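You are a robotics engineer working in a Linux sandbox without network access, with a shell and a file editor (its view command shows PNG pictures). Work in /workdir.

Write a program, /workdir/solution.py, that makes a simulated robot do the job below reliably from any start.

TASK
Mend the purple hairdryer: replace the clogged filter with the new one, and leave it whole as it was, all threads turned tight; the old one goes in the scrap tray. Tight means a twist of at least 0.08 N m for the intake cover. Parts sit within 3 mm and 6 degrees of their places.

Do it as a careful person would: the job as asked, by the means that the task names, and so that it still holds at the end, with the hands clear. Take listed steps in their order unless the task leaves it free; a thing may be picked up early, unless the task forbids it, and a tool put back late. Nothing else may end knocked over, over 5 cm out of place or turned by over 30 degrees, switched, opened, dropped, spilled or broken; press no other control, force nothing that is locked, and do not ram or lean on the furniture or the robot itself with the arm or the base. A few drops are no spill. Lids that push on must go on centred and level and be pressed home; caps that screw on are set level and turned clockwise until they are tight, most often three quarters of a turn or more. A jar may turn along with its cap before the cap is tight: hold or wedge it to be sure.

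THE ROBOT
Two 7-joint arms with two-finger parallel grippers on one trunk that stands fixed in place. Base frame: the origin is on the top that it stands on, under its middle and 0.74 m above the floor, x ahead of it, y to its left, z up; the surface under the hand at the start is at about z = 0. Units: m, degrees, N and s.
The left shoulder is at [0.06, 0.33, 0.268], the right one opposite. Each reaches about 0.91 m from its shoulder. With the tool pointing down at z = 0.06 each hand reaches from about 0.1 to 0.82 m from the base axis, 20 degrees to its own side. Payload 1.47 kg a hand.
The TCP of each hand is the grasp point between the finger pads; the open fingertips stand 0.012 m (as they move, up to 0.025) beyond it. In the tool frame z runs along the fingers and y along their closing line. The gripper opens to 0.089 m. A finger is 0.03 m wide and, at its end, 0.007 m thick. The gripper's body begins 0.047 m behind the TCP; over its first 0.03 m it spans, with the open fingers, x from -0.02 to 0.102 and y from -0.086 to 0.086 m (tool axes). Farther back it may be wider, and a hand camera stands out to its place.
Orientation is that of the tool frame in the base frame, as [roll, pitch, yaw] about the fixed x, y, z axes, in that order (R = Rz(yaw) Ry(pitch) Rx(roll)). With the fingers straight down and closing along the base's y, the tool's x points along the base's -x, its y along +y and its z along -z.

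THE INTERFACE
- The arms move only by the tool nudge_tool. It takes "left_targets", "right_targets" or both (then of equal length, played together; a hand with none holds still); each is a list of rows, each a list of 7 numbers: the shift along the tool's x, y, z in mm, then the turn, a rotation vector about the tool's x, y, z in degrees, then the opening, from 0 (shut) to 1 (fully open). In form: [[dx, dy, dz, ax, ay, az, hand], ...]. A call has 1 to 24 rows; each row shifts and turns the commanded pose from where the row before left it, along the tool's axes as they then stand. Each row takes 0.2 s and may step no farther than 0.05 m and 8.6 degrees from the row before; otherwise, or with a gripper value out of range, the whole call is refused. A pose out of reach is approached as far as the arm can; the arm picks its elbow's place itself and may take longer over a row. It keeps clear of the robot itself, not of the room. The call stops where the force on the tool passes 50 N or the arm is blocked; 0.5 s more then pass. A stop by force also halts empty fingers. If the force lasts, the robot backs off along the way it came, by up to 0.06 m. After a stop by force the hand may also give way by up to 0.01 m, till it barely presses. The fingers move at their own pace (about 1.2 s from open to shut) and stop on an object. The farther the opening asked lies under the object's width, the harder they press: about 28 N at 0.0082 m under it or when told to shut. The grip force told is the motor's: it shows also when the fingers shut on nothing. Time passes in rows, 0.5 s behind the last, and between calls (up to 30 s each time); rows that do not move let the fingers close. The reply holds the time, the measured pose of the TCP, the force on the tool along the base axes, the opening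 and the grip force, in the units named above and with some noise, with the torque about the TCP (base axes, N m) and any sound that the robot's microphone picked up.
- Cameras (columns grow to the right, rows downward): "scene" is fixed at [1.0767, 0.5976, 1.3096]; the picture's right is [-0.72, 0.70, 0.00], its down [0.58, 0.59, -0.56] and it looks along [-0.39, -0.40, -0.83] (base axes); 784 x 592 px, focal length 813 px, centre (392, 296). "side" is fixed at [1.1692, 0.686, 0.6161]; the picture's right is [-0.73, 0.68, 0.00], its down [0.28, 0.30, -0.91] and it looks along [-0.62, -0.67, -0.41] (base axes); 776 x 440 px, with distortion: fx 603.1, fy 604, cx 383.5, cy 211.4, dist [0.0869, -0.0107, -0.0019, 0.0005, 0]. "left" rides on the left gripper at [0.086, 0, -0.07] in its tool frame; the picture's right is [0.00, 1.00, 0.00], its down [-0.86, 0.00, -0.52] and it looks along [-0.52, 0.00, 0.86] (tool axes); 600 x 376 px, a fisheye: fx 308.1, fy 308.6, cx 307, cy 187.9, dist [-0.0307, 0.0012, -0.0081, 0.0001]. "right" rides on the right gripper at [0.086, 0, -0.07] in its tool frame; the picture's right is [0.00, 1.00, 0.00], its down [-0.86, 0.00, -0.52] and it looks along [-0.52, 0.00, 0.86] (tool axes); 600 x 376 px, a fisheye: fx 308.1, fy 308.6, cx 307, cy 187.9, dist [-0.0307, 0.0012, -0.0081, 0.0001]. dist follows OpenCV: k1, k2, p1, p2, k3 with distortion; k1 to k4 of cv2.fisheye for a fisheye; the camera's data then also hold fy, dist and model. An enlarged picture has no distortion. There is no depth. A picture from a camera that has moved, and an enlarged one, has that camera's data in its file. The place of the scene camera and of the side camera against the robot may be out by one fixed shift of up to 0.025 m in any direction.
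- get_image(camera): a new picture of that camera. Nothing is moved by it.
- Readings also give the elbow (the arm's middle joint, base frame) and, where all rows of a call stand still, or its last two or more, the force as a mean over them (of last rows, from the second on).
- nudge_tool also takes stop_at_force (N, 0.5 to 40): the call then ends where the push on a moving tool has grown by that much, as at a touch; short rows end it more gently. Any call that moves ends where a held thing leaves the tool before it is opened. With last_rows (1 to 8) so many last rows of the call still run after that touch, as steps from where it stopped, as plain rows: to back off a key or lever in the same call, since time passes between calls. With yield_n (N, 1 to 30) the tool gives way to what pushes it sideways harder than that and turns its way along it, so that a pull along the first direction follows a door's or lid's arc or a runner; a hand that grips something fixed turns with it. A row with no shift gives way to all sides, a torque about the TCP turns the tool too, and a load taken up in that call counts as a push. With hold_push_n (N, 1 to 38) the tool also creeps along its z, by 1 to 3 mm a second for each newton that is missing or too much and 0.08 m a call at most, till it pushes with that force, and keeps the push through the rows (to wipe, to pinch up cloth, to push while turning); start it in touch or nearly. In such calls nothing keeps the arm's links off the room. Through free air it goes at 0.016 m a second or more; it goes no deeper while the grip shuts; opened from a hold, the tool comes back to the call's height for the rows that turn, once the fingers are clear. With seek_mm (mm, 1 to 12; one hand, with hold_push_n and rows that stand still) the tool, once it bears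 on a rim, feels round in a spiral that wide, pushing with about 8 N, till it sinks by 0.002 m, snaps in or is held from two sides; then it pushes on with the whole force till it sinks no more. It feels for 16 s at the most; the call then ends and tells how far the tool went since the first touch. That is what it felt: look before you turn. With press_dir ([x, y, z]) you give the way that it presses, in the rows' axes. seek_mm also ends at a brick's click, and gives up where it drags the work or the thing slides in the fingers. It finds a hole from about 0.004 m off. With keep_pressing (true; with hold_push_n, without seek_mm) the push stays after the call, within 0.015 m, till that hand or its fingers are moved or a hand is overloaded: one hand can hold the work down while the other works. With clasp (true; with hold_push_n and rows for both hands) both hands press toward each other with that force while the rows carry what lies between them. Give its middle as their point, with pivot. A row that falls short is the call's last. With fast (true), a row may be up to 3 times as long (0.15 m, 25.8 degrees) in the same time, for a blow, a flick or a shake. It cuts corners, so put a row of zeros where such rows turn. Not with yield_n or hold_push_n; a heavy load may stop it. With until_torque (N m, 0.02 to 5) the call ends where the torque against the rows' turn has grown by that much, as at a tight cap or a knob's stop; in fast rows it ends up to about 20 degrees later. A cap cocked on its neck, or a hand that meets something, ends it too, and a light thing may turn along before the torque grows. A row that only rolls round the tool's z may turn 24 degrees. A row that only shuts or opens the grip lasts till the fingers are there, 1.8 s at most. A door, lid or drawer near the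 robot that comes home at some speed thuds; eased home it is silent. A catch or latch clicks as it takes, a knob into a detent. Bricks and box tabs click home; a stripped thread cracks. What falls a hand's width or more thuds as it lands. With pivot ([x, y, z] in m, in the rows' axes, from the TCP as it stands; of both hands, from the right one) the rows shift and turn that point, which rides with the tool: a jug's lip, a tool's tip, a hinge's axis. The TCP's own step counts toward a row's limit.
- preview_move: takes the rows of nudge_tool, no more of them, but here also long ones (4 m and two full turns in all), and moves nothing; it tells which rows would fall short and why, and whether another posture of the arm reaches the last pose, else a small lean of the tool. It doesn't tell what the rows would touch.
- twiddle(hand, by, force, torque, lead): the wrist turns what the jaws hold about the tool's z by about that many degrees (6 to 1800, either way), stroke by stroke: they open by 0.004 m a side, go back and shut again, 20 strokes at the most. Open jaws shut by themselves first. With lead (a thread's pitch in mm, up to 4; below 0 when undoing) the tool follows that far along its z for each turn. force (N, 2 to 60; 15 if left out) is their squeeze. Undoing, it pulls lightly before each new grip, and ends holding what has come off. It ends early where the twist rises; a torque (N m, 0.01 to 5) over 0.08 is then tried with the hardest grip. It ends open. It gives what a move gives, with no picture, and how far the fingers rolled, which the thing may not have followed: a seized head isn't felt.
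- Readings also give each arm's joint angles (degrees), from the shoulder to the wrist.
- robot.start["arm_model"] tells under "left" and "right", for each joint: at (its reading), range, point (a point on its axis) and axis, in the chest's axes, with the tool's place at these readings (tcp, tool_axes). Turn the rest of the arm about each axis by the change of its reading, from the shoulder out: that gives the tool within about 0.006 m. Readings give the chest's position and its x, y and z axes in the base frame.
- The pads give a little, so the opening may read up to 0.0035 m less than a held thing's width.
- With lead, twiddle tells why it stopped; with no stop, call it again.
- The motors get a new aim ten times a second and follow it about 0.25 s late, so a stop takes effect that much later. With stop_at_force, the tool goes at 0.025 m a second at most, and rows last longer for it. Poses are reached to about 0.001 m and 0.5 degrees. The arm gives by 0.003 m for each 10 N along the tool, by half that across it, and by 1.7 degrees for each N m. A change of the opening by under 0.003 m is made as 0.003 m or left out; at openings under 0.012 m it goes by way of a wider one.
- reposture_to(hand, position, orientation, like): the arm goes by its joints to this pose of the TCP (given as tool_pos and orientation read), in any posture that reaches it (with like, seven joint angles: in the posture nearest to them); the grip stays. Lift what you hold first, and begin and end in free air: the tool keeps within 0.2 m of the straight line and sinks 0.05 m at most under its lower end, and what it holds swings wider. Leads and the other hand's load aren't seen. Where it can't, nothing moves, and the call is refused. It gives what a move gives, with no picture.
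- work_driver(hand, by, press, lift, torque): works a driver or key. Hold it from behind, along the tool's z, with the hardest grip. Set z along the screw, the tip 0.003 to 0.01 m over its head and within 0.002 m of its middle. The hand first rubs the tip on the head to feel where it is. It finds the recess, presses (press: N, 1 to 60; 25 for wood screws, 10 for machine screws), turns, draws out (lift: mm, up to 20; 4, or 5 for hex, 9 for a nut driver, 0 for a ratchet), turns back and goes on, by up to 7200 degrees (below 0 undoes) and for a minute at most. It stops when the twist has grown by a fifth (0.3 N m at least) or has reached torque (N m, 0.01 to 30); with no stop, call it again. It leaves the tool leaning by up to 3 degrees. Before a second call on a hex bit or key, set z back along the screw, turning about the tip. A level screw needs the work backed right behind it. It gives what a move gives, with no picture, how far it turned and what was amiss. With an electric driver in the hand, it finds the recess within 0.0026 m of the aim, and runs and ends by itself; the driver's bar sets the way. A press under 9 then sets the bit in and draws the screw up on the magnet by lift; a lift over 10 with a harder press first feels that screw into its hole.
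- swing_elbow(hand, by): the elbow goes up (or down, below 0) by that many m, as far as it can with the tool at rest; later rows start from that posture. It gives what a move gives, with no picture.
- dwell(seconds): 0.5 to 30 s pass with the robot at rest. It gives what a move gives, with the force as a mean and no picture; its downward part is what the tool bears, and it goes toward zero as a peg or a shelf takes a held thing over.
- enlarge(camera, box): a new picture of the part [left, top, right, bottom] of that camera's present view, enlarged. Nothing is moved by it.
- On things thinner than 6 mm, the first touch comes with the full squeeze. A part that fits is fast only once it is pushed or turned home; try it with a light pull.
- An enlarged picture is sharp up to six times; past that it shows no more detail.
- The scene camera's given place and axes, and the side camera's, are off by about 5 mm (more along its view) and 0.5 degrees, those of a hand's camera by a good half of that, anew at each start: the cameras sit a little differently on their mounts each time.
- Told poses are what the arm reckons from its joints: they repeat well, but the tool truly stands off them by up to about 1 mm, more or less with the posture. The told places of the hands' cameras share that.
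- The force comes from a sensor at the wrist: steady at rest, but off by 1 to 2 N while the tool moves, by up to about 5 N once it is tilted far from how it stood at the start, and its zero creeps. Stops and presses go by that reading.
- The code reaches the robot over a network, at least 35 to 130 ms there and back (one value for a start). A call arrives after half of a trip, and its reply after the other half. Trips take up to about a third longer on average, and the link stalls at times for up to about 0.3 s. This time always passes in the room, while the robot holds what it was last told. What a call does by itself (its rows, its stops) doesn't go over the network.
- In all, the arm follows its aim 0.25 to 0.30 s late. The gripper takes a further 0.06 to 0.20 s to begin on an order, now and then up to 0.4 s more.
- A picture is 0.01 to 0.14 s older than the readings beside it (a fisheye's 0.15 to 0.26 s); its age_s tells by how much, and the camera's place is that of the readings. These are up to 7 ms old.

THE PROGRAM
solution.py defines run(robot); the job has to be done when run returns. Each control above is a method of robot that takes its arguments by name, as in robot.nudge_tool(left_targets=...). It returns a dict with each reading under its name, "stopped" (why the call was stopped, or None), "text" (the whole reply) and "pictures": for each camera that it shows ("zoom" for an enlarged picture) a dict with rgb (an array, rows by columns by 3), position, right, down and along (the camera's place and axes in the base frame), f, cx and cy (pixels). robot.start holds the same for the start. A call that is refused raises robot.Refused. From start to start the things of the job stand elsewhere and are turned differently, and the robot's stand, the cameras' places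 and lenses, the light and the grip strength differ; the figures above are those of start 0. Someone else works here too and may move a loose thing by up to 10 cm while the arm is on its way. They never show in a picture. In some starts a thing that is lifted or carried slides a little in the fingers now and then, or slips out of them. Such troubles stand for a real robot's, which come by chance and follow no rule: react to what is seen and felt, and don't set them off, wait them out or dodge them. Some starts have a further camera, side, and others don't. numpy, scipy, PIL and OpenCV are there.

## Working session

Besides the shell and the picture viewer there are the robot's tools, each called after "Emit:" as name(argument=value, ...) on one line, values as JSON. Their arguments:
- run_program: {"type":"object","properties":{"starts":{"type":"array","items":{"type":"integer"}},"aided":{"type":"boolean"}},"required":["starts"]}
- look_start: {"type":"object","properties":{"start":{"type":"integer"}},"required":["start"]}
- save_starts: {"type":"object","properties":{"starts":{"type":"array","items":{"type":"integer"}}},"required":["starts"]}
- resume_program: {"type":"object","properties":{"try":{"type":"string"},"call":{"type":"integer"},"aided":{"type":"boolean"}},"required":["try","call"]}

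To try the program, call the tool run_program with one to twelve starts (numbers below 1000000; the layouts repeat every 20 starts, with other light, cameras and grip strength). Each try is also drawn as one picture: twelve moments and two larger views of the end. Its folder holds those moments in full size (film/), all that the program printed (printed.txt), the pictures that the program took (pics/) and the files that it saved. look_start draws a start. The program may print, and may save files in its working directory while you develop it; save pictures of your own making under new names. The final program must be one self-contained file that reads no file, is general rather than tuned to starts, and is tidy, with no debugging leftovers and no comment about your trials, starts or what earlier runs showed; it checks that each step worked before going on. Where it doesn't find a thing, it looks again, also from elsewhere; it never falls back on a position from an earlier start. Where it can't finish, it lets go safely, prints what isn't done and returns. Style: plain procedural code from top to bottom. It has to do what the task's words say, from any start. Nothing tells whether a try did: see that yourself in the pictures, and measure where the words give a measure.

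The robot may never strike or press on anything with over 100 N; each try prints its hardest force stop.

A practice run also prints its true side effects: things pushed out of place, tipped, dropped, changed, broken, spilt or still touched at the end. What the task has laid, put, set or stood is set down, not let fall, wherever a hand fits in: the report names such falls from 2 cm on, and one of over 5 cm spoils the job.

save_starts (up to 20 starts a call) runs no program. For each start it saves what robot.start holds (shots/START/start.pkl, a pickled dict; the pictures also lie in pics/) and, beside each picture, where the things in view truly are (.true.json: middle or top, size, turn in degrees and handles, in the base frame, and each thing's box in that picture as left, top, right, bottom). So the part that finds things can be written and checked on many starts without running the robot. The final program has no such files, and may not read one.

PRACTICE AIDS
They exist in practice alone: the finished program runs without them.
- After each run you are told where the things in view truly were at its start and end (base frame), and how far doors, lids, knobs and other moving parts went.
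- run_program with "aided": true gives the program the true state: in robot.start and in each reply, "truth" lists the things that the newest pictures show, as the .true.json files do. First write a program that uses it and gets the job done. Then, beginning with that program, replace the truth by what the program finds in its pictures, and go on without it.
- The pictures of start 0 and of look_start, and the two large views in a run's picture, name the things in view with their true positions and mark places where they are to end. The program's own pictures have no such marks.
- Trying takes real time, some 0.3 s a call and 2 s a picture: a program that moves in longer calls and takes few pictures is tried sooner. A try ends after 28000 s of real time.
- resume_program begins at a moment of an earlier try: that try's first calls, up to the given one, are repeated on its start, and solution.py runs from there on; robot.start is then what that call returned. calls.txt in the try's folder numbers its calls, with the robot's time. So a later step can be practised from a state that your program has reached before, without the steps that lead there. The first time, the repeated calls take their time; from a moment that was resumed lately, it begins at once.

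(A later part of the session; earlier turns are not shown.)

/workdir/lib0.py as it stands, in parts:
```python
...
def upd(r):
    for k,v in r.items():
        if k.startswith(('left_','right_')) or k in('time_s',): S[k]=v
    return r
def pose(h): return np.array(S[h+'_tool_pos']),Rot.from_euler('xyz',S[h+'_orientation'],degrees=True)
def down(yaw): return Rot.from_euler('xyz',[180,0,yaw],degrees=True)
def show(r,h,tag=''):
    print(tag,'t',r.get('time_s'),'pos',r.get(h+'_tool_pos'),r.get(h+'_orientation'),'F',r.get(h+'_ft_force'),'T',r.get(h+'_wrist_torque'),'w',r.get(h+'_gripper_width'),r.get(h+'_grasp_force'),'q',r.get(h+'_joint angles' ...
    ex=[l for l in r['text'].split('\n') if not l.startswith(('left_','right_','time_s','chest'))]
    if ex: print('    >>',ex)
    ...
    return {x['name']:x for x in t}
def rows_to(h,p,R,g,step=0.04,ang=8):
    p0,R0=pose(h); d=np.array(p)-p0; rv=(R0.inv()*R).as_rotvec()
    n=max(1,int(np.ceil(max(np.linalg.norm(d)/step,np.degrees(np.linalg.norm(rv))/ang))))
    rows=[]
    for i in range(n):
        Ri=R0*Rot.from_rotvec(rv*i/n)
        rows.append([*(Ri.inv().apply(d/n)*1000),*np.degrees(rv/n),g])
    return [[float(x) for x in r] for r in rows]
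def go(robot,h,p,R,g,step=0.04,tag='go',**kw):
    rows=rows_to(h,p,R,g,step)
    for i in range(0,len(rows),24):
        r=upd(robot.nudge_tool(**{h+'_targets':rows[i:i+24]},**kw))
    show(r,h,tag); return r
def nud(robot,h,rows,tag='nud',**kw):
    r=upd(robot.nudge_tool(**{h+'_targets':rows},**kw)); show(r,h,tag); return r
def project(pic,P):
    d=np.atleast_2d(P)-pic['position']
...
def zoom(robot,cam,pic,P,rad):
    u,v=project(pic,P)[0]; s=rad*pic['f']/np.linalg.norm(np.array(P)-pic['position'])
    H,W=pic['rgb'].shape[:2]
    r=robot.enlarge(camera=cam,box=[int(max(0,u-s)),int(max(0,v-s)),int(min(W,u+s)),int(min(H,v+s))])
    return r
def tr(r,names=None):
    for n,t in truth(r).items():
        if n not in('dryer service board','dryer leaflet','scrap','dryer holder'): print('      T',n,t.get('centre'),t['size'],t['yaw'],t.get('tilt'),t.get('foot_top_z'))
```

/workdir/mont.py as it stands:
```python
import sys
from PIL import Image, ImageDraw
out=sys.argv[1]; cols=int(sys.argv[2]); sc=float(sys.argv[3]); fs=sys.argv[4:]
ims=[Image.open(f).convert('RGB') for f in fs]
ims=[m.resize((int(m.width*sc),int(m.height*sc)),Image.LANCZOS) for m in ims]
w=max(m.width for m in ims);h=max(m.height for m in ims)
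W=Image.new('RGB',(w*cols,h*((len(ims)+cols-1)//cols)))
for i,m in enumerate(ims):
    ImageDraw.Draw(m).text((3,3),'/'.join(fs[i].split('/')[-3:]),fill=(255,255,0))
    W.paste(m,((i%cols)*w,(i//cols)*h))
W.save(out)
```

View /workdir/m.png

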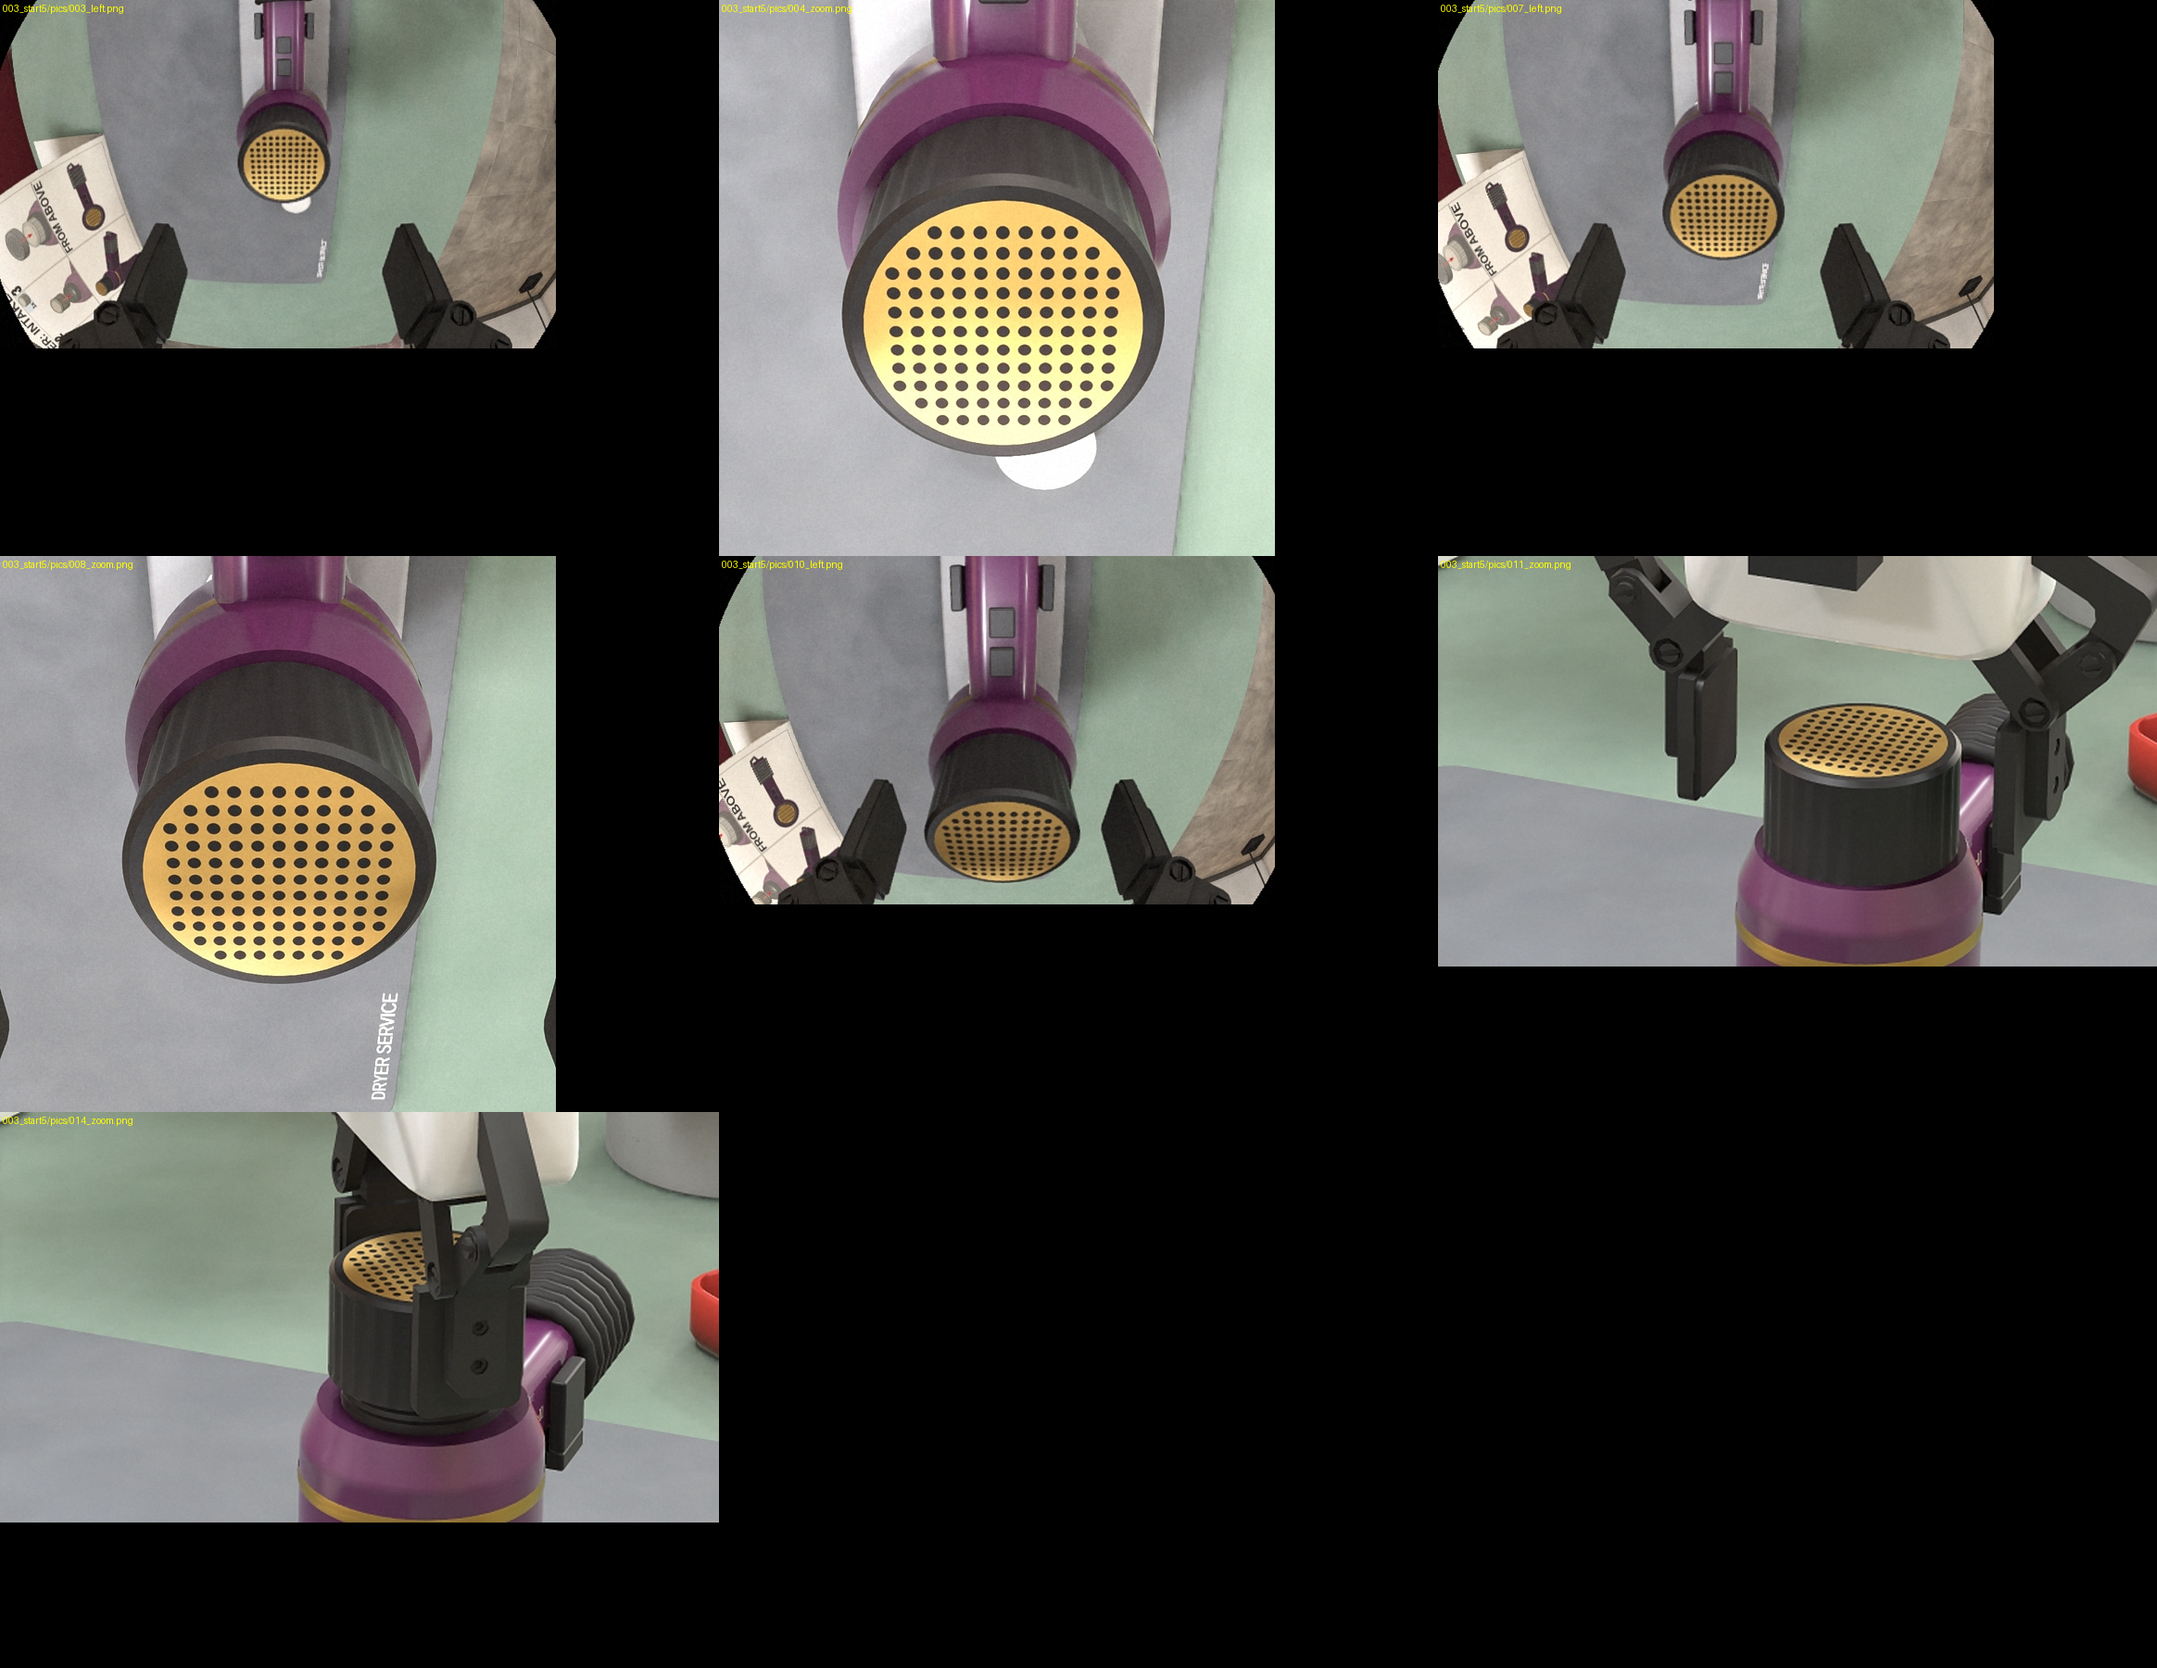

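```bash
cd /workdir; python3 - <<'E'
s=open('lib0.py').read()
s=s.replace('''def rows_to(h,p,R,g,step=0.04,ang=8):
    p0,R0=pose(h);''','''C={}
def rows_to(h,p,R,g,step=0.04,ang=8):
    p0,R0=C.get(h) or pose(h);''')
s=s.replace('''    show(r,h,tag); return r
def nud''','''    C[h]=None if r['stopped'] else (np.array(p,float),R)
    show(r,h,tag); return r
def nud''')
s=s.replace("show(r,h,tag); return r\ndef project","show(r,h,tag)\n    if r['stopped'] or kw or any(any(x[:6]) for x in rows): C[h]=None\n    return r\ndef project")
s=s.replace("if not l.startswith(('left_','right_','time_s','chest'))","if not l.startswith(('left_','right_','time_s','chest','left joints','right joints'))")
open('lib0.py','w').write(s)
E
cat > body.py <<'E'
def run(robot):
    upd(robot.start); h='left'
    side={'position':np.array(SIDE['position']),'right':np.array(SIDE['right']),'down':np.array(SIDE['down']),'along':np.array(SIDE['along']),'f':SIDE['f'],'cx':SIDE['cx'],'cy':SIDE['cy'],'rgb':np.zeros((440,776))}
    c=np.array([0.553,0.064,0.173]); g=0.5
    p,R=pose(h)
    go(robot,h,[p[0],p[1],0.25],R,g,step=0.01)
    tr(zoom(robot,'side',side,c,0.06))
    go(robot,h,[0.55,-0.06,0.25],down(90),g)
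    go(robot,h,[0.55,-0.06,0.05],down(90),g)
    go(robot,h,[0.55,-0.06,0.02],down(90),g,step=0.003,stop_at_force=4)
    tr(zoom(robot,'side',side,pose(h)[0],0.06))
    nud(robot,h,[[0,0,0,0,0,0,1]])
    go(robot,h,[0.55,-0.06,0.10],down(90),1)
    r=robot.get_image(camera=h); tr(zoom(robot,h,r['pictures'][h],[0.55,-0.06,0.04],0.05))
    go(robot,h,[0.55,-0.06,0.25],down(90),1)
    go(robot,h,[c[0],c[1],0.25],down(90),1)
    r=robot.get_image(camera=h); tr(zoom(robot,h,r['pictures'][h],c,0.04))
    tr(zoom(robot,'side',side,c,0.04))
    r=robot.get_image(camera='scene'); tr(zoom(robot,'scene',r['pictures']['scene'],c,0.04))
E
(cat lib0.py; echo "SIDE=$(cat runs/003_start5/pics/000_side.json)"; cat body.py) > solution.py
```

```text
(no output)
```

Emit:
resume_program(try="runs/003_start5", call=11, aided=true)

```text
start 5: the program ran to its end; ended at 60 s after 17 calls; force stops 0; side effects: none; picture: runs/004_start5/film.png
truly, at the start (base frame, m): new filter middle [0.694, 0.079, 0.021], turned 180.0 degrees; intake cover middle [0.553, 0.064, 0.173], turned 180.0 degrees; scrap top [0.158, 0.095, 0.004], turned 144.0 degrees; purple hairdryer middle [0.492, 0.064, 0.093], turned 180.0 degrees; dryer holder middle [0.509, 0.064, 0.07], turned 180.0 degrees; scrap tray middle [0.158, 0.095, 0.012], turned 144.0 degrees
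truly, at the end (base frame, m): new filter middle [0.694, 0.079, 0.021], turned 180.0 degrees; lint screen middle [0.553, 0.064, 0.178], turned 179.0 degrees; intake cover middle [0.55, -0.065, 0.024], turned 90.0 degrees; clogged filter middle [0.553, 0.063, 0.169], turned 180.0 degrees; scrap top [0.158, 0.095, 0.004], turned 144.0 degrees; purple hairdryer middle [0.491, 0.063, 0.093], turned -180.0 degrees; dryer holder middle [0.509, 0.064, 0.07], turned -180.0 degrees; dryer service board middle [0.584, -0.031, 0.004], turned 180.0 degrees
[0.55, -0.068, 0.044] [0.057, 0.057, 0.032] 90.0 4 [0.025, 0.062]
      T purple hairdryer [0.492, 0.064, 0.093] [0.196, 0.072, 0.15] -177.0 3 [0.016, 0.171]
      T scrap tray [0.158, 0.095, 0.012] [0.1, 0.09, 0.024] 144.0 0 [0.0, 0.024]
nud t 56.0 pos [0.5498, -0.069, 0.0511] [178.9, -3.6, 89.9] F [-0.1, -2.7, -0.8] T [0.15, 0.0, -0.01] w 0.0888 0.1 q [68.2, 51.9, -39.7, 81.4, 31.3, 59.9, 113.1] stop None
go t 57.0 pos [0.5495, -0.0583, 0.1003] [180.0, 0.1, 89.9] F [0.1, -0.7, 0.2] T [0.1, 0.01, -0.01] w 0.0888 0.0 q [67.7, 44.8, -40.4, 84.4, 31.2, 62.3, 110.8] stop None
      T new filter [0.694, 0.079, 0.021] [0.039, 0.039, 0.026] 180.0 0 [0.008, 0.034]
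      T intake cover [0.55, -0.065, 0.024] [0.057, 0.057, 0.032] 90.0 0 [0.008, 0.041]
      T purple hairdryer [0.492, 0.064, 0.093] [0.196, 0.072, 0.15] -179.0 1 [0.017, 0.17]
      T scrap tray [0.158, 0.095, 0.012] [0.1, 0.09, 0.024] 144.0 0 [0.0, 0.024]
go t 58.6 pos [0.5497, -0.0579, 0.2501] [180.0, 0.2, 90.0] F [0.1, 0.0, -0.2] T [-0.01, 0.01, -0.01] w 0.0888 0.1 q [65.3, 37.6, -42.6, 69.6, 24.8, 81.6, 115.4] stop None
go t 60.0 pos [0.5523, 0.0656, 0.2495] [180.0, 0.3, 89.8] F [0.4, -0.3, 0.0] T [0.04, 0.06, 0.01] w 0.0888 0.0 q [69.0, 23.4, -50.0, 91.9, 18.8, 73.4, 105.7] stop None
      T new filter [0.694, 0.079, 0.021] [0.039, 0.039, 0.026] 180.0 0 [0.008, 0.034]
      T lint screen [0.553, 0.064, 0.178] [0.046, 0.046, 0.012] 179.0 0 [0.172, 0.184]
      T intake cover [0.55, -0.065, 0.024] [0.057, 0.057, 0.032] 90.0 0 [0.008, 0.041]
      T purple hairdryer [0.491, 0.063, 0.093] [0.196, 0.072, 0.15] -180.0 0 [0.017, 0.168]
      T new filter [0.694, 0.079, 0.021] [0.039, 0.039, 0.026] 180.0 0 [0.008, 0.034]
      T lint screen [0.553, 0.064, 0.178] [0.046, 0.046, 0.012] 179.0 0 [0.172, 0.184]
      T intake cover [0.55, -0.065, 0.024] [0.057, 0.057, 0.032] 90.0 0 [0.008, 0.041]
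      T clogged filter [0.553, 0.063, 0.169] [0.039, 0.039, 0.026] 180.0 0 [0.156, 0.182]
      T purple hairdryer [0.491, 0.063, 0.093] [0.196, 0.072, 0.15] -180.0 0 [0.017, 0.168]
      T new filter [0.694, 0.079, 0.021] [0.039, 0.039, 0.026] 180.0 0 [0.008, 0.034]
      T lint screen [0.553, 0.064, 0.178] [0.046, 0.046, 0.012] 179.0 0 [0.172, 0.184]
      T intake cover [0.55, -0.065, 0.024] [0.057, 0.057, 0.032] 90.0 0 [0.008, 0.041]
      T clogged filter [0.553, 0.063, 0.169] [0.039, 0.039, 0.026] 180.0 0 [0.156, 0.182]
      T purple hairdryer [0.491, 0.063, 0.093] [0.196, 0.072, 0.15] -180.0 0 [0.017, 0.168]
```

```bash
cd /workdir; cat runs/004_start5/printed.txt | head -20;  python3 mont.py m.png 3 0.8 $(ls runs/004_start5/pics/*.png | grep -v 000_ | tail -9)
```

```text
go t 49.4 pos [0.5529, 0.0642, 0.2497] [179.7, 0.4, 130.1] F [0.1, -0.1, -0.2] T [0.0, 0.0, 0.0] w 0.0568 27.6 q [75.9, 27.5, -59.9, 91.7, 24.4, 74.6, 142.5] stop None
      T new filter [0.694, 0.079, 0.021] [0.039, 0.039, 0.026] 180.0 0 [0.008, 0.034]
      T lint screen [0.553, 0.064, 0.178] [0.046, 0.046, 0.012] -180.0 0 [0.172, 0.184]
      T intake cover [0.553, 0.065, 0.242] [0.057, 0.057, 0.032] 130.0 0 [0.226, 0.259]
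      T clogged filter [0.553, 0.064, 0.169] [0.039, 0.039, 0.026] -180.0 0 [0.156, 0.182]
      T purple hairdryer [0.491, 0.064, 0.093] [0.196, 0.072, 0.15] -180.0 0 [0.017, 0.168]
go t 51.3 pos [0.5508, -0.06, 0.2494] [-179.7, 0.2, 90.4] F [0.1, -0.2, -0.2] T [0.03, 0.02, -0.01] w 0.0568 26.9 q [65.6, 38.8, -44.0, 68.4, 26.3, 82.6, 115.3] stop None
go t 53.0 pos [0.55, -0.0662, 0.0581] [179.1, -2.9, 90.1] F [-1.2, -8.9, 12.1] T [2.03, -0.15, 0.09] w 0.0568 27.2 q [68.3, 50.8, -40.1, 82.2, 31.7, 60.1, 112.6] stop None
go t 54.5 pos [0.5495, -0.0691, 0.0508] [179.0, -3.7, 89.7] F [-0.3, -2.4, -1.1] T [0.12, -0.01, 0.03] w 0.0568 28.0 q [68.2, 52.0, -39.7, 81.3, 31.3, 60.1, 113.0] stop stopped in row 5 (left hand): the force on the tool changed by as much as was asked; the commanded pose now lies on the row's line, as far along as the tool got
    >> ["stopped in row 5 (left hand): the force on the tool changed by as much as was asked; the commanded pose now lies on the row's line, as far along as the tool got"]
      T new filter [0.694, 0.079, 0.021] [0.039, 0.039, 0.026] 180.0 0 [0.008, 0.034]
      T intake cover [0.55, -0.068, 0.044] [0.057, 0.057, 0.032] 90.0 4 [0.025, 0.062]
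      T purple hairdryer [0.492, 0.064, 0.093] [0.196, 0.072, 0.15] -177.0 3 [0.016, 0.171]
      T scrap tray [0.158, 0.095, 0.012] [0.1, 0.09, 0.024] 144.0 0 [0.0, 0.024]
nud t 56.0 pos [0.5498, -0.069, 0.0511] [178.9, -3.6, 89.9] F [-0.1, -2.7, -0.8] T [0.15, 0.0, -0.01] w 0.0888 0.1 q [68.2, 51.9, -39.7, 81.4, 31.3, 59.9, 113.1] stop None
go t 57.0 pos [0.5495, -0.0583, 0.1003] [180.0, 0.1, 89.9] F [0.1, -0.7, 0.2] T [0.1, 0.01, -0.01] w 0.0888 0.0 q [67.7, 44.8, -40.4, 84.4, 31.2, 62.3, 110.8] stop None
      T new filter [0.694, 0.079, 0.021] [0.039, 0.039, 0.026] 180.0 0 [0.008, 0.034]
      T intake cover [0.55, -0.065, 0.024] [0.057, 0.057, 0.032] 90.0 0 [0.008, 0.041]
      T purple hairdryer [0.492, 0.064, 0.093] [0.196, 0.072, 0.15] -179.0 1 [0.017, 0.17]
      T scrap tray [0.158, 0.095, 0.012] [0.1, 0.09, 0.024] 144.0 0 [0.0, 0.024]
```

View /workdir/m.png

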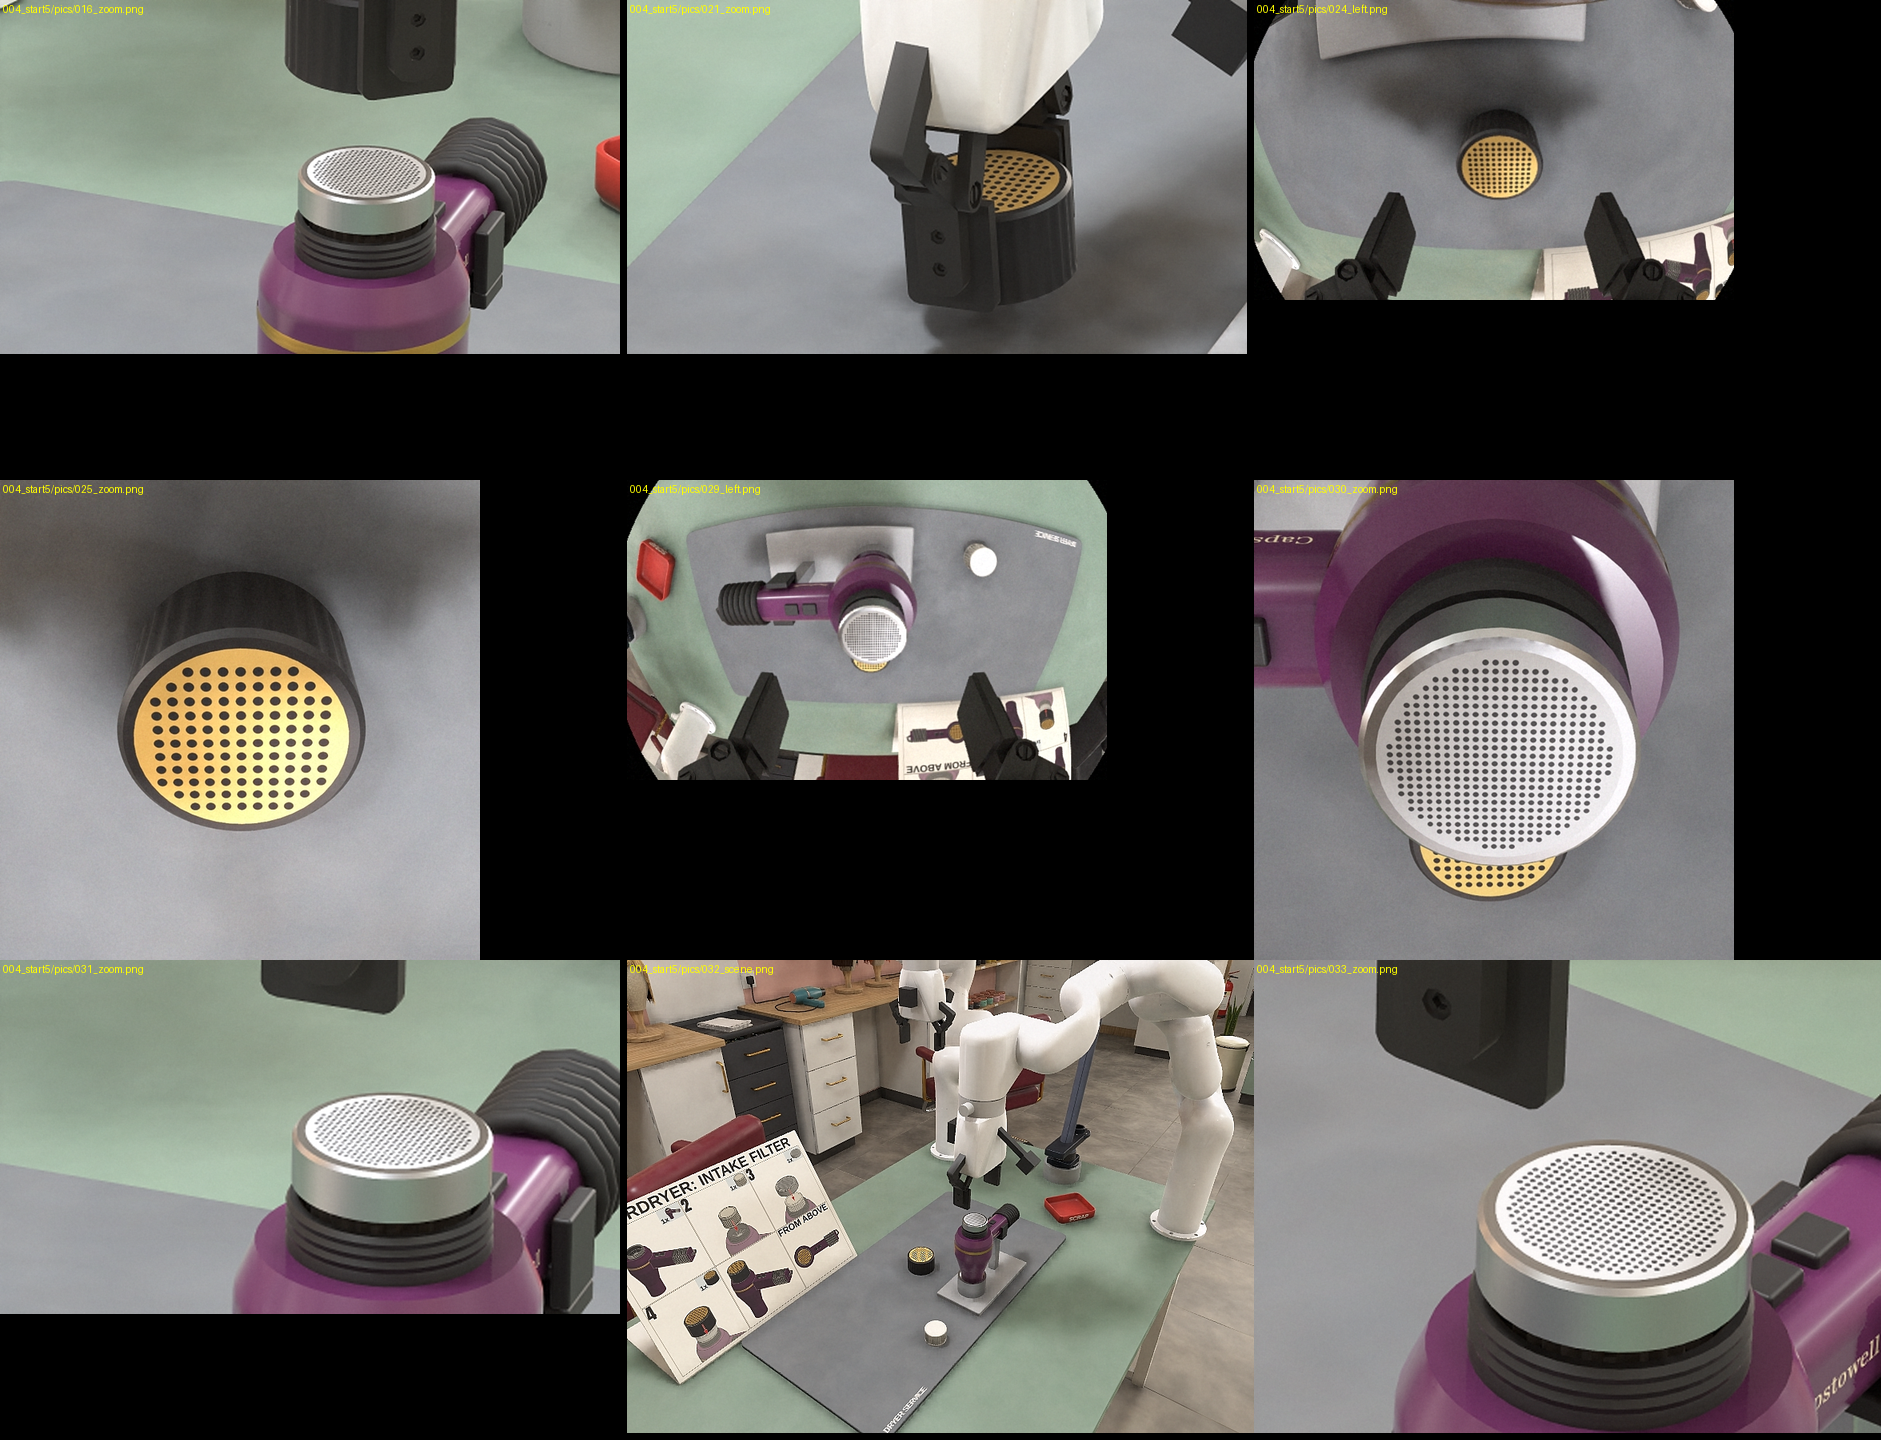

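```bash
cd /workdir; cat > body.py <<'E'
def G(w): return w/0.089
def run(robot):
    upd(robot.start); h='left'
    side={'position':np.array(SIDE['position']),'right':np.array(SIDE['right']),'down':np.array(SIDE['down']),'along':np.array(SIDE['along']),'f':SIDE['f'],'cx':SIDE['cx'],'cy':SIDE['cy'],'rgb':np.zeros((440,776))}
    c=np.array([0.553,0.0636,0.173]); R=down(170)
    def peek(P,rad=0.04):
        r=robot.get_image(camera=h); tr(zoom(robot,h,r['pictures'][h],P,rad))
    # screen
    go(robot,h,[c[0],c[1],0.23],R,G(0.062))
    go(robot,h,[c[0],c[1],0.197],R,G(0.062),step=0.01,stop_at_force=5)
    g=G(0.043); nud(robot,h,[[0,0,0,0,0,0,g]])
    peek(c)
    for z in (0.199,0.202,0.206,0.212,0.24):
        go(robot,h,[c[0],c[1],z],R,g,step=0.004)
    tr(zoom(robot,'side',side,c,0.06))
    s=np.array([0.62,-0.10])
    go(robot,h,[s[0],s[1],0.24],R,g)
    go(robot,h,[s[0],s[1],0.045],R,g)
    go(robot,h,[s[0],s[1],0.028],R,g,step=0.002,stop_at_force=3)
    nud(robot,h,[[0,0,0,0,0,0,G(0.062)]])
    go(robot,h,[s[0],s[1],0.09],R,G(0.062))
    peek([s[0],s[1],0.02])
    go(robot,h,[s[0],s[1],0.24],R,1)
    go(robot,h,[c[0],c[1],0.24],R,1)
    peek(c)
    go(robot,h,[c[0],c[1],0.195],R,G(0.056),step=0.01,stop_at_force=5)
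    g=G(0.036); nud(robot,h,[[0,0,0,0,0,0,g]])
    peek(c)
    for z in (0.197,0.2,0.204,0.21,0.24):
        go(robot,h,[c[0],c[1],z],R,g,step=0.004)
    tr(zoom(robot,'side',side,c,0.06))
    peek(c)
E
(cat lib0.py; echo "SIDE=$(cat runs/003_start5/pics/000_side.json)"; cat body.py) > solution.py; tail -3 runs/004_start5/calls.txt
```

```text
26 60.3 s enlarge
27 60.3 s get_image
28 60.4 s enlarge
```

Emit:
resume_program(try="runs/004_start5", call=23, aided=true)

```text
start 5: the program crashed; ended at 84 s after 22 calls; force stops 1, the hardest at 50 N; side effects: dr holder was pushed out of place; dr body is still touched; picture: runs/005_start5/film.png
truly, at the start (base frame, m): new filter middle [0.694, 0.079, 0.021], turned 180.0 degrees; intake cover middle [0.553, 0.064, 0.173], turned 180.0 degrees; scrap top [0.158, 0.095, 0.004], turned 144.0 degrees; purple hairdryer middle [0.492, 0.064, 0.093], turned 180.0 degrees; dryer holder middle [0.509, 0.064, 0.07], turned 180.0 degrees; scrap tray middle [0.158, 0.095, 0.012], turned 144.0 degrees
truly, at the end (base frame, m): new filter middle [0.694, 0.079, 0.021], turned 180.0 degrees; lint screen middle [0.488, 0.18, 0.181], turned -131.0 degrees; intake cover middle [0.548, -0.059, 0.024], turned 80.0 degrees; clogged filter middle [0.488, 0.179, 0.172], turned -131.0 degrees; scrap top [0.158, 0.095, 0.004], turned 144.0 degrees; purple hairdryer middle [0.452, 0.132, 0.094], turned -131.0 degrees; dryer holder middle [0.465, 0.146, 0.07], turned -133.0 degrees; dryer service board middle [0.584, -0.031, 0.004], turned 180.0 degrees; scrap tray middle [0.158, 0.095, 0.012], turned 144.0 degrees
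 at 50 N', "stopped in row 1 (left hand): the force on the tool changed by as much as was asked; the commanded pose now lies on the row's line, as far along as the tool got"]
nud t 78.9 pos [0.5904, -0.026, 0.0513] [-179.7, 0.0, 170.0] F [-0.6, 0.8, 2.6] T [-0.06, 0.06, -0.02] w 0.0632 0.1 q [76.5, 97.4, -103.7, 77.7, 100.7, 101.7, 170.9] stop None
    >> ['stops so far: 1, the hardest at 50 N']
go t 80.0 pos [0.6006, -0.0543, 0.0647] [179.9, 0.0, 169.5] F [0.1, 0.1, 0.1] T [-0.05, 0.01, -0.01] w 0.0616 0.0 q [73.6, 86.8, -92.7, 67.6, 87.9, 93.8, 175.3] stop None
    >> ['left hand out of reach, approached as far as the arm can: row 2 (row 2: joint 7 at its end (1 is at the shoulder); short by 0.027 m and 0.0 degrees)', 'stops so far: 1, the hardest at 50 N']
      T new filter [0.694, 0.079, 0.021] [0.039, 0.039, 0.026] 180.0 0 [0.008, 0.034]
      T intake cover [0.549, -0.06, 0.024] [0.057, 0.057, 0.032] 80.0 0 [0.008, 0.041]
      T purple hairdryer [0.491, 0.064, 0.093] [0.196, 0.072, 0.15] -180.0 0 [0.017, 0.168]
go t 82.3 pos [0.5977, -0.0576, 0.0916] [179.9, 0.2, 169.1] F [0.1, 0.1, 0.0] T [-0.02, 0.01, 0.0] w 0.0888 0.1 q [73.5, 87.4, -98.2, 67.1, 90.8, 98.3, 175.3] stop None
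    >> ['left hand out of reach, approached as far as the arm can: row 1 (row 1: joint 7 at its end (1 is at the shoulder); short by 0.01 m and 0.0 degrees)', 'stops so far: 1, the hardest at 50 N']
go t 83.9 pos [0.5363, 0.1099, 0.094] [179.8, -0.6, 167.8] F [13.4, 1.9, 1.8] T [0.07, 0.6, -0.63] w 0.0888 0.0 q [87.5, 89.6, -100.2, 107.2, 86.0, 100.1, 147.7] stop None
    >> ['stops so far: 1, the hardest at 50 N']
Traceback (most recent call last):
  File "solution.py", line 83, in run
    peek(c)
    ~~~~^^^
  File "solution.py", line 65, in peek
    r=robot.get_image(camera=h); tr(zoom(robot,h,r['pictures'][h],P,rad))
                                    ~~~~^^^^^^^^^^^^^^^^^^^^^^^^^^^^^^^^
  File "solution.py", line 53, in zoom
    r=robot.enlarge(camera=cam,box=[int(max(0,u-s)),int(max(0,v-s)),int(min(W,u+s)),int(min(H,v+s))])
Refused: 390 is not a number from 0 to 376
```

```bash
cd /workdir; cut -c1-260 runs/005_start5/printed.txt | grep -v "new filter\|scrap tray\|T intake" | head -40
```

```text
go t 63.6 pos [0.5532, 0.0653, 0.2311] [-179.9, 0.1, 170.1] F [0.1, -0.1, 0.0] T [0.0, 0.01, -0.01] w 0.062 0.1 q [82.5, 37.2, -72.5, 92.7, 36.4, 77.2, 175.0] stop None
    >> ['stops so far: 1, the hardest at 50 N']
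go t 66.3 pos [0.553, 0.0633, 0.1977] [-179.9, 0.1, 170.0] F [0.1, 0.0, 0.1] T [0.01, 0.02, -0.01] w 0.062 0.5 q [82.4, 38.8, -70.5, 96.0, 38.3, 73.1, 174.0] stop None
    >> ['stops so far: 1, the hardest at 50 N']
nud t 67.5 pos [0.5548, 0.0661, 0.2017] [179.8, 0.3, 170.4] F [0.5, 2.8, 4.8] T [0.18, -0.06, -0.02] w 0.0456 6.0 q [82.3, 38.8, -70.9, 95.7, 37.9, 73.3, 174.2] stop None
    >> ['stops so far: 1, the hardest at 50 N']
      T lint screen [0.555, 0.072, 0.184] [0.046, 0.046, 0.012] 179.0 34 [0.165, 0.204]
      T clogged filter [0.554, 0.066, 0.177] [0.039, 0.039, 0.026] 179.0 34 [0.154, 0.201]
      T purple hairdryer [0.491, 0.063, 0.093] [0.196, 0.072, 0.15] 179.0 1 [0.017, 0.169]
go t 68.5 pos [0.5548, 0.066, 0.2021] [179.8, 0.3, 170.4] F [0.7, 2.7, 3.4] T [0.14, -0.07, -0.01] w 0.0448 4.2 q [82.2, 38.8, -70.9, 95.6, 37.9, 73.4, 174.3] stop None
    >> ['stops so far: 1, the hardest at 50 N']
go t 69.3 pos [0.5536, 0.0647, 0.2039] [-180.0, 0.1, 170.3] F [1.1, 2.4, 1.7] T [0.07, -0.03, -0.02] w 0.0436 1.8 q [82.3, 38.6, -70.9, 95.4, 37.8, 73.8, 174.4] stop None
    >> ['stops so far: 1, the hardest at 50 N']
go t 70.2 pos [0.5521, 0.0637, 0.2066] [-179.8, 0.0, 170.2] F [-0.1, 0.1, -0.3] T [-0.02, -0.02, 0.0] w 0.0428 0.0 q [82.5, 38.2, -71.0, 95.2, 37.6, 74.2, 174.5] stop None
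    >> ['stops so far: 1, the hardest at 50 N']
go t 71.2 pos [0.5526, 0.064, 0.2126] [-179.8, 0.1, 170.2] F [0.0, 0.1, -0.1] T [-0.02, 0.01, 0.0] w 0.0428 0.0 q [82.5, 37.9, -71.3, 94.7, 37.2, 74.8, 174.7] stop None
    >> ['stops so far: 1, the hardest at 50 N']
go t 73.2 pos [0.5532, 0.0638, 0.2409] [-179.8, 0.1, 170.2] F [0.1, 0.3, 0.0] T [-0.04, 0.02, -0.01] w 0.0428 0.1 q [82.6, 37.6, -73.6, 91.2, 36.8, 79.1, 175.2] stop None
    >> ['stops so far: 1, the hardest at 50 N']
      T lint screen [0.554, 0.071, 0.184] [0.046, 0.046, 0.012] 180.0 28 [0.166, 0.201]
      T clogged filter [0.553, 0.066, 0.176] [0.039, 0.039, 0.026] 180.0 28 [0.154, 0.198]
      T purple hairdryer [0.491, 0.064, 0.093] [0.196, 0.072, 0.15] -180.0 0 [0.017, 0.168]
go t 75.4 pos [0.5901, -0.0262, 0.2415] [-179.8, -0.1, 170.0] F [0.2, 0.0, 0.0] T [-0.01, 0.03, -0.01] w 0.0428 0.0 q [67.5, 79.4, -113.6, 60.7, 92.3, 115.8, 175.1] stop None
    >> ['left hand out of reach, approached as far as the arm can: row 3 (row 3: joint 7 at its end (1 is at the shoulder); short by 0.007 m and 0.0 degrees)', 'stops so far: 1, the hardest at 50 N']
go t 77.0 pos [0.5939, -0.0264, 0.0547] [-179.3, 0.4, 170.2] F [4.4, -0.9, 7.6] T [-0.06, 0.18, 0.05] w 0.0456 1.9 q [76.0, 97.2, -104.0, 77.3, 101.1, 101.7, 171.1] stop None
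    >> ['stops so far: 1, the hardest at 50 N']
go t 77.7 pos [0.5922, -0.0252, 0.0518] [-179.7, 0.0, 170.1] F [0.6, 0.7, 3.0] T [-0.05, 0.04, -0.01] w 0.0448 0.4 q [76.1, 97.4, -103.8, 77.2, 100.7, 101.7, 171.0] stop stopped in row 1 (left hand): the force on the tool changed by as much as was asked; the c
    >> ['stops so far: 1, the hardest at 50 N', "stopped in row 1 (left hand): the force on the tool changed by as much as was asked; the commanded pose now lies on the row's line, as far along as the tool got"]
nud t 78.9 pos [0.5904, -0.026, 0.0513] [-179.7, 0.0, 170.0] F [-0.6, 0.8, 2.6] T [-0.06, 0.06, -0.02] w 0.0632 0.1 q [76.5, 97.4, -103.7, 77.7, 100.7, 101.7, 170.9] stop None
    >> ['stops so far: 1, the hardest at 50 N']
go t 80.0 pos [0.6006, -0.0543, 0.0647] [179.9, 0.0, 169.5] F [0.1, 0.1, 0.1] T [-0.05, 0.01, -0.01] w 0.0616 0.0 q [73.6, 86.8, -92.7, 67.6, 87.9, 93.8, 175.3] stop None
    >> ['left hand out of reach, approached as far as the arm can: row 2 (row 2: joint 7 at its end (1 is at the shoulder); short by 0.027 m and 0.0 degrees)', 'stops so far: 1, the hardest at 50 N']
      T purple hairdryer [0.491, 0.064, 0.093] [0.196, 0.072, 0.15] -180.0 0 [0.017, 0.168]
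go t 82.3 pos [0.5977, -0.0576, 0.0916] [179.9, 0.2, 169.1] F [0.1, 0.1, 0.0] T [-0.02, 0.01, 0.0] w 0.0888 0.1 q [73.5, 87.4, -98.2, 67.1, 90.8, 98.3, 175.3] stop None
    >> ['left hand out of reach, approached as far as the arm can: row 1 (row 1: joint 7 at its end (1 is at the shoulder); short by 0.01 m and 0.0 degrees)', 'stops so far: 1, the hardest at 50 N']
go t 83.9 pos [0.5363, 0.1099, 0.094] [179.8, -0.6, 167.8] F [13.4, 1.9, 1.8] T [0.07, 0.6, -0.63] w 0.0888 0.0 q [87.5, 89.6, -100.2, 107.2, 86.0, 100.1, 147.7] stop None
    >> ['stops so far: 1, the hardest at 50 N']
Traceback (most recent call last):
```

```bash
cd /workdir; cat runs/004_start5/calls.txt | tr '\n' ';'; echo; cat runs/005_start5/calls.txt | tr '\n' ';'; ls runs/005_start5/pics/*.png | tr '\n' ' '; python3 mont.py m.png 3 0.7 $(ls runs/005_start5/pics/*.png | tail -6)
```

```text
1 1.8 s nudge_tool;2 4.8 s nudge_tool;3 4.8 s get_image;4 4.9 s enlarge;5 6.7 s nudge_tool;6 6.8 s get_image;7 6.9 s enlarge;8 9.1 s nudge_tool;9 9.2 s get_image;10 9.3 s enlarge;11 47.6 s twiddle;12 49.4 s nudge_tool;13 49.5 s enlarge;14 51.3 s nudge_tool;15 53.0 s nudge_tool;16 54.5 s nudge_tool;17 54.6 s enlarge;18 56.0 s nudge_tool;19 57.0 s nudge_tool;20 57.1 s get_image;21 57.2 s enlarge;22 58.6 s nudge_tool;23 60.0 s nudge_tool;24 60.1 s get_image;25 60.2 s enlarge;26 60.3 s enlarge;27 60.3 s get_image;28 60.4 s enlarge;
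1 1.8 s nudge_tool;2 4.8 s nudge_tool;3 4.8 s get_image;4 4.9 s enlarge;5 6.7 s nudge_tool;6 6.8 s get_image;7 6.9 s enlarge;8 9.1 s nudge_tool;9 9.2 s get_image;10 9.3 s enlarge;11 47.6 s twiddle;12 49.4 s nudge_tool;13 49.5 s enlarge;14 51.3 s nudge_tool;15 53.1 s nudge_tool;16 54.4 s nudge_tool;17 54.5 s enlarge;18 56.0 s nudge_tool;19 57.0 s nudge_tool;20 57.0 s get_image;21 57.1 s enlarge;22 58.5 s nudge_tool;23 60.0 s nudge_tool;24 63.6 s nudge_tool;25 66.3 s nudge_tool;26 67.5 s nudge_tool;27 67.6 s get_image;28 67.7 s enlarge;29 68.5 s nudge_tool;30 69.3 s nudge_tool;31 70.2 s nudge_tool;32 71.2 s nudge_tool;33 73.2 s nudge_tool;34 73.3 s enlarge;35 75.4 s nudge_tool;36 77.0 s nudge_tool;37 77.7 s nudge_tool;38 78.9 s nudge_tool;39 80.0 s nudge_tool;40 80.0 s get_image;41 80.1 s enlarge;42 82.3 s nudge_tool;43 83.9 s nudge_tool;44 84.0 s get_image;runs/005_start5/pics/035_left.png runs/005_start5/pics/036_zoom.png runs/005_start5/pics/043_zoom.png runs/005_start5/pics/050_left.png runs/005_start5/pics/051_zoom.png runs/005_start5/pics/055_left.png 
```

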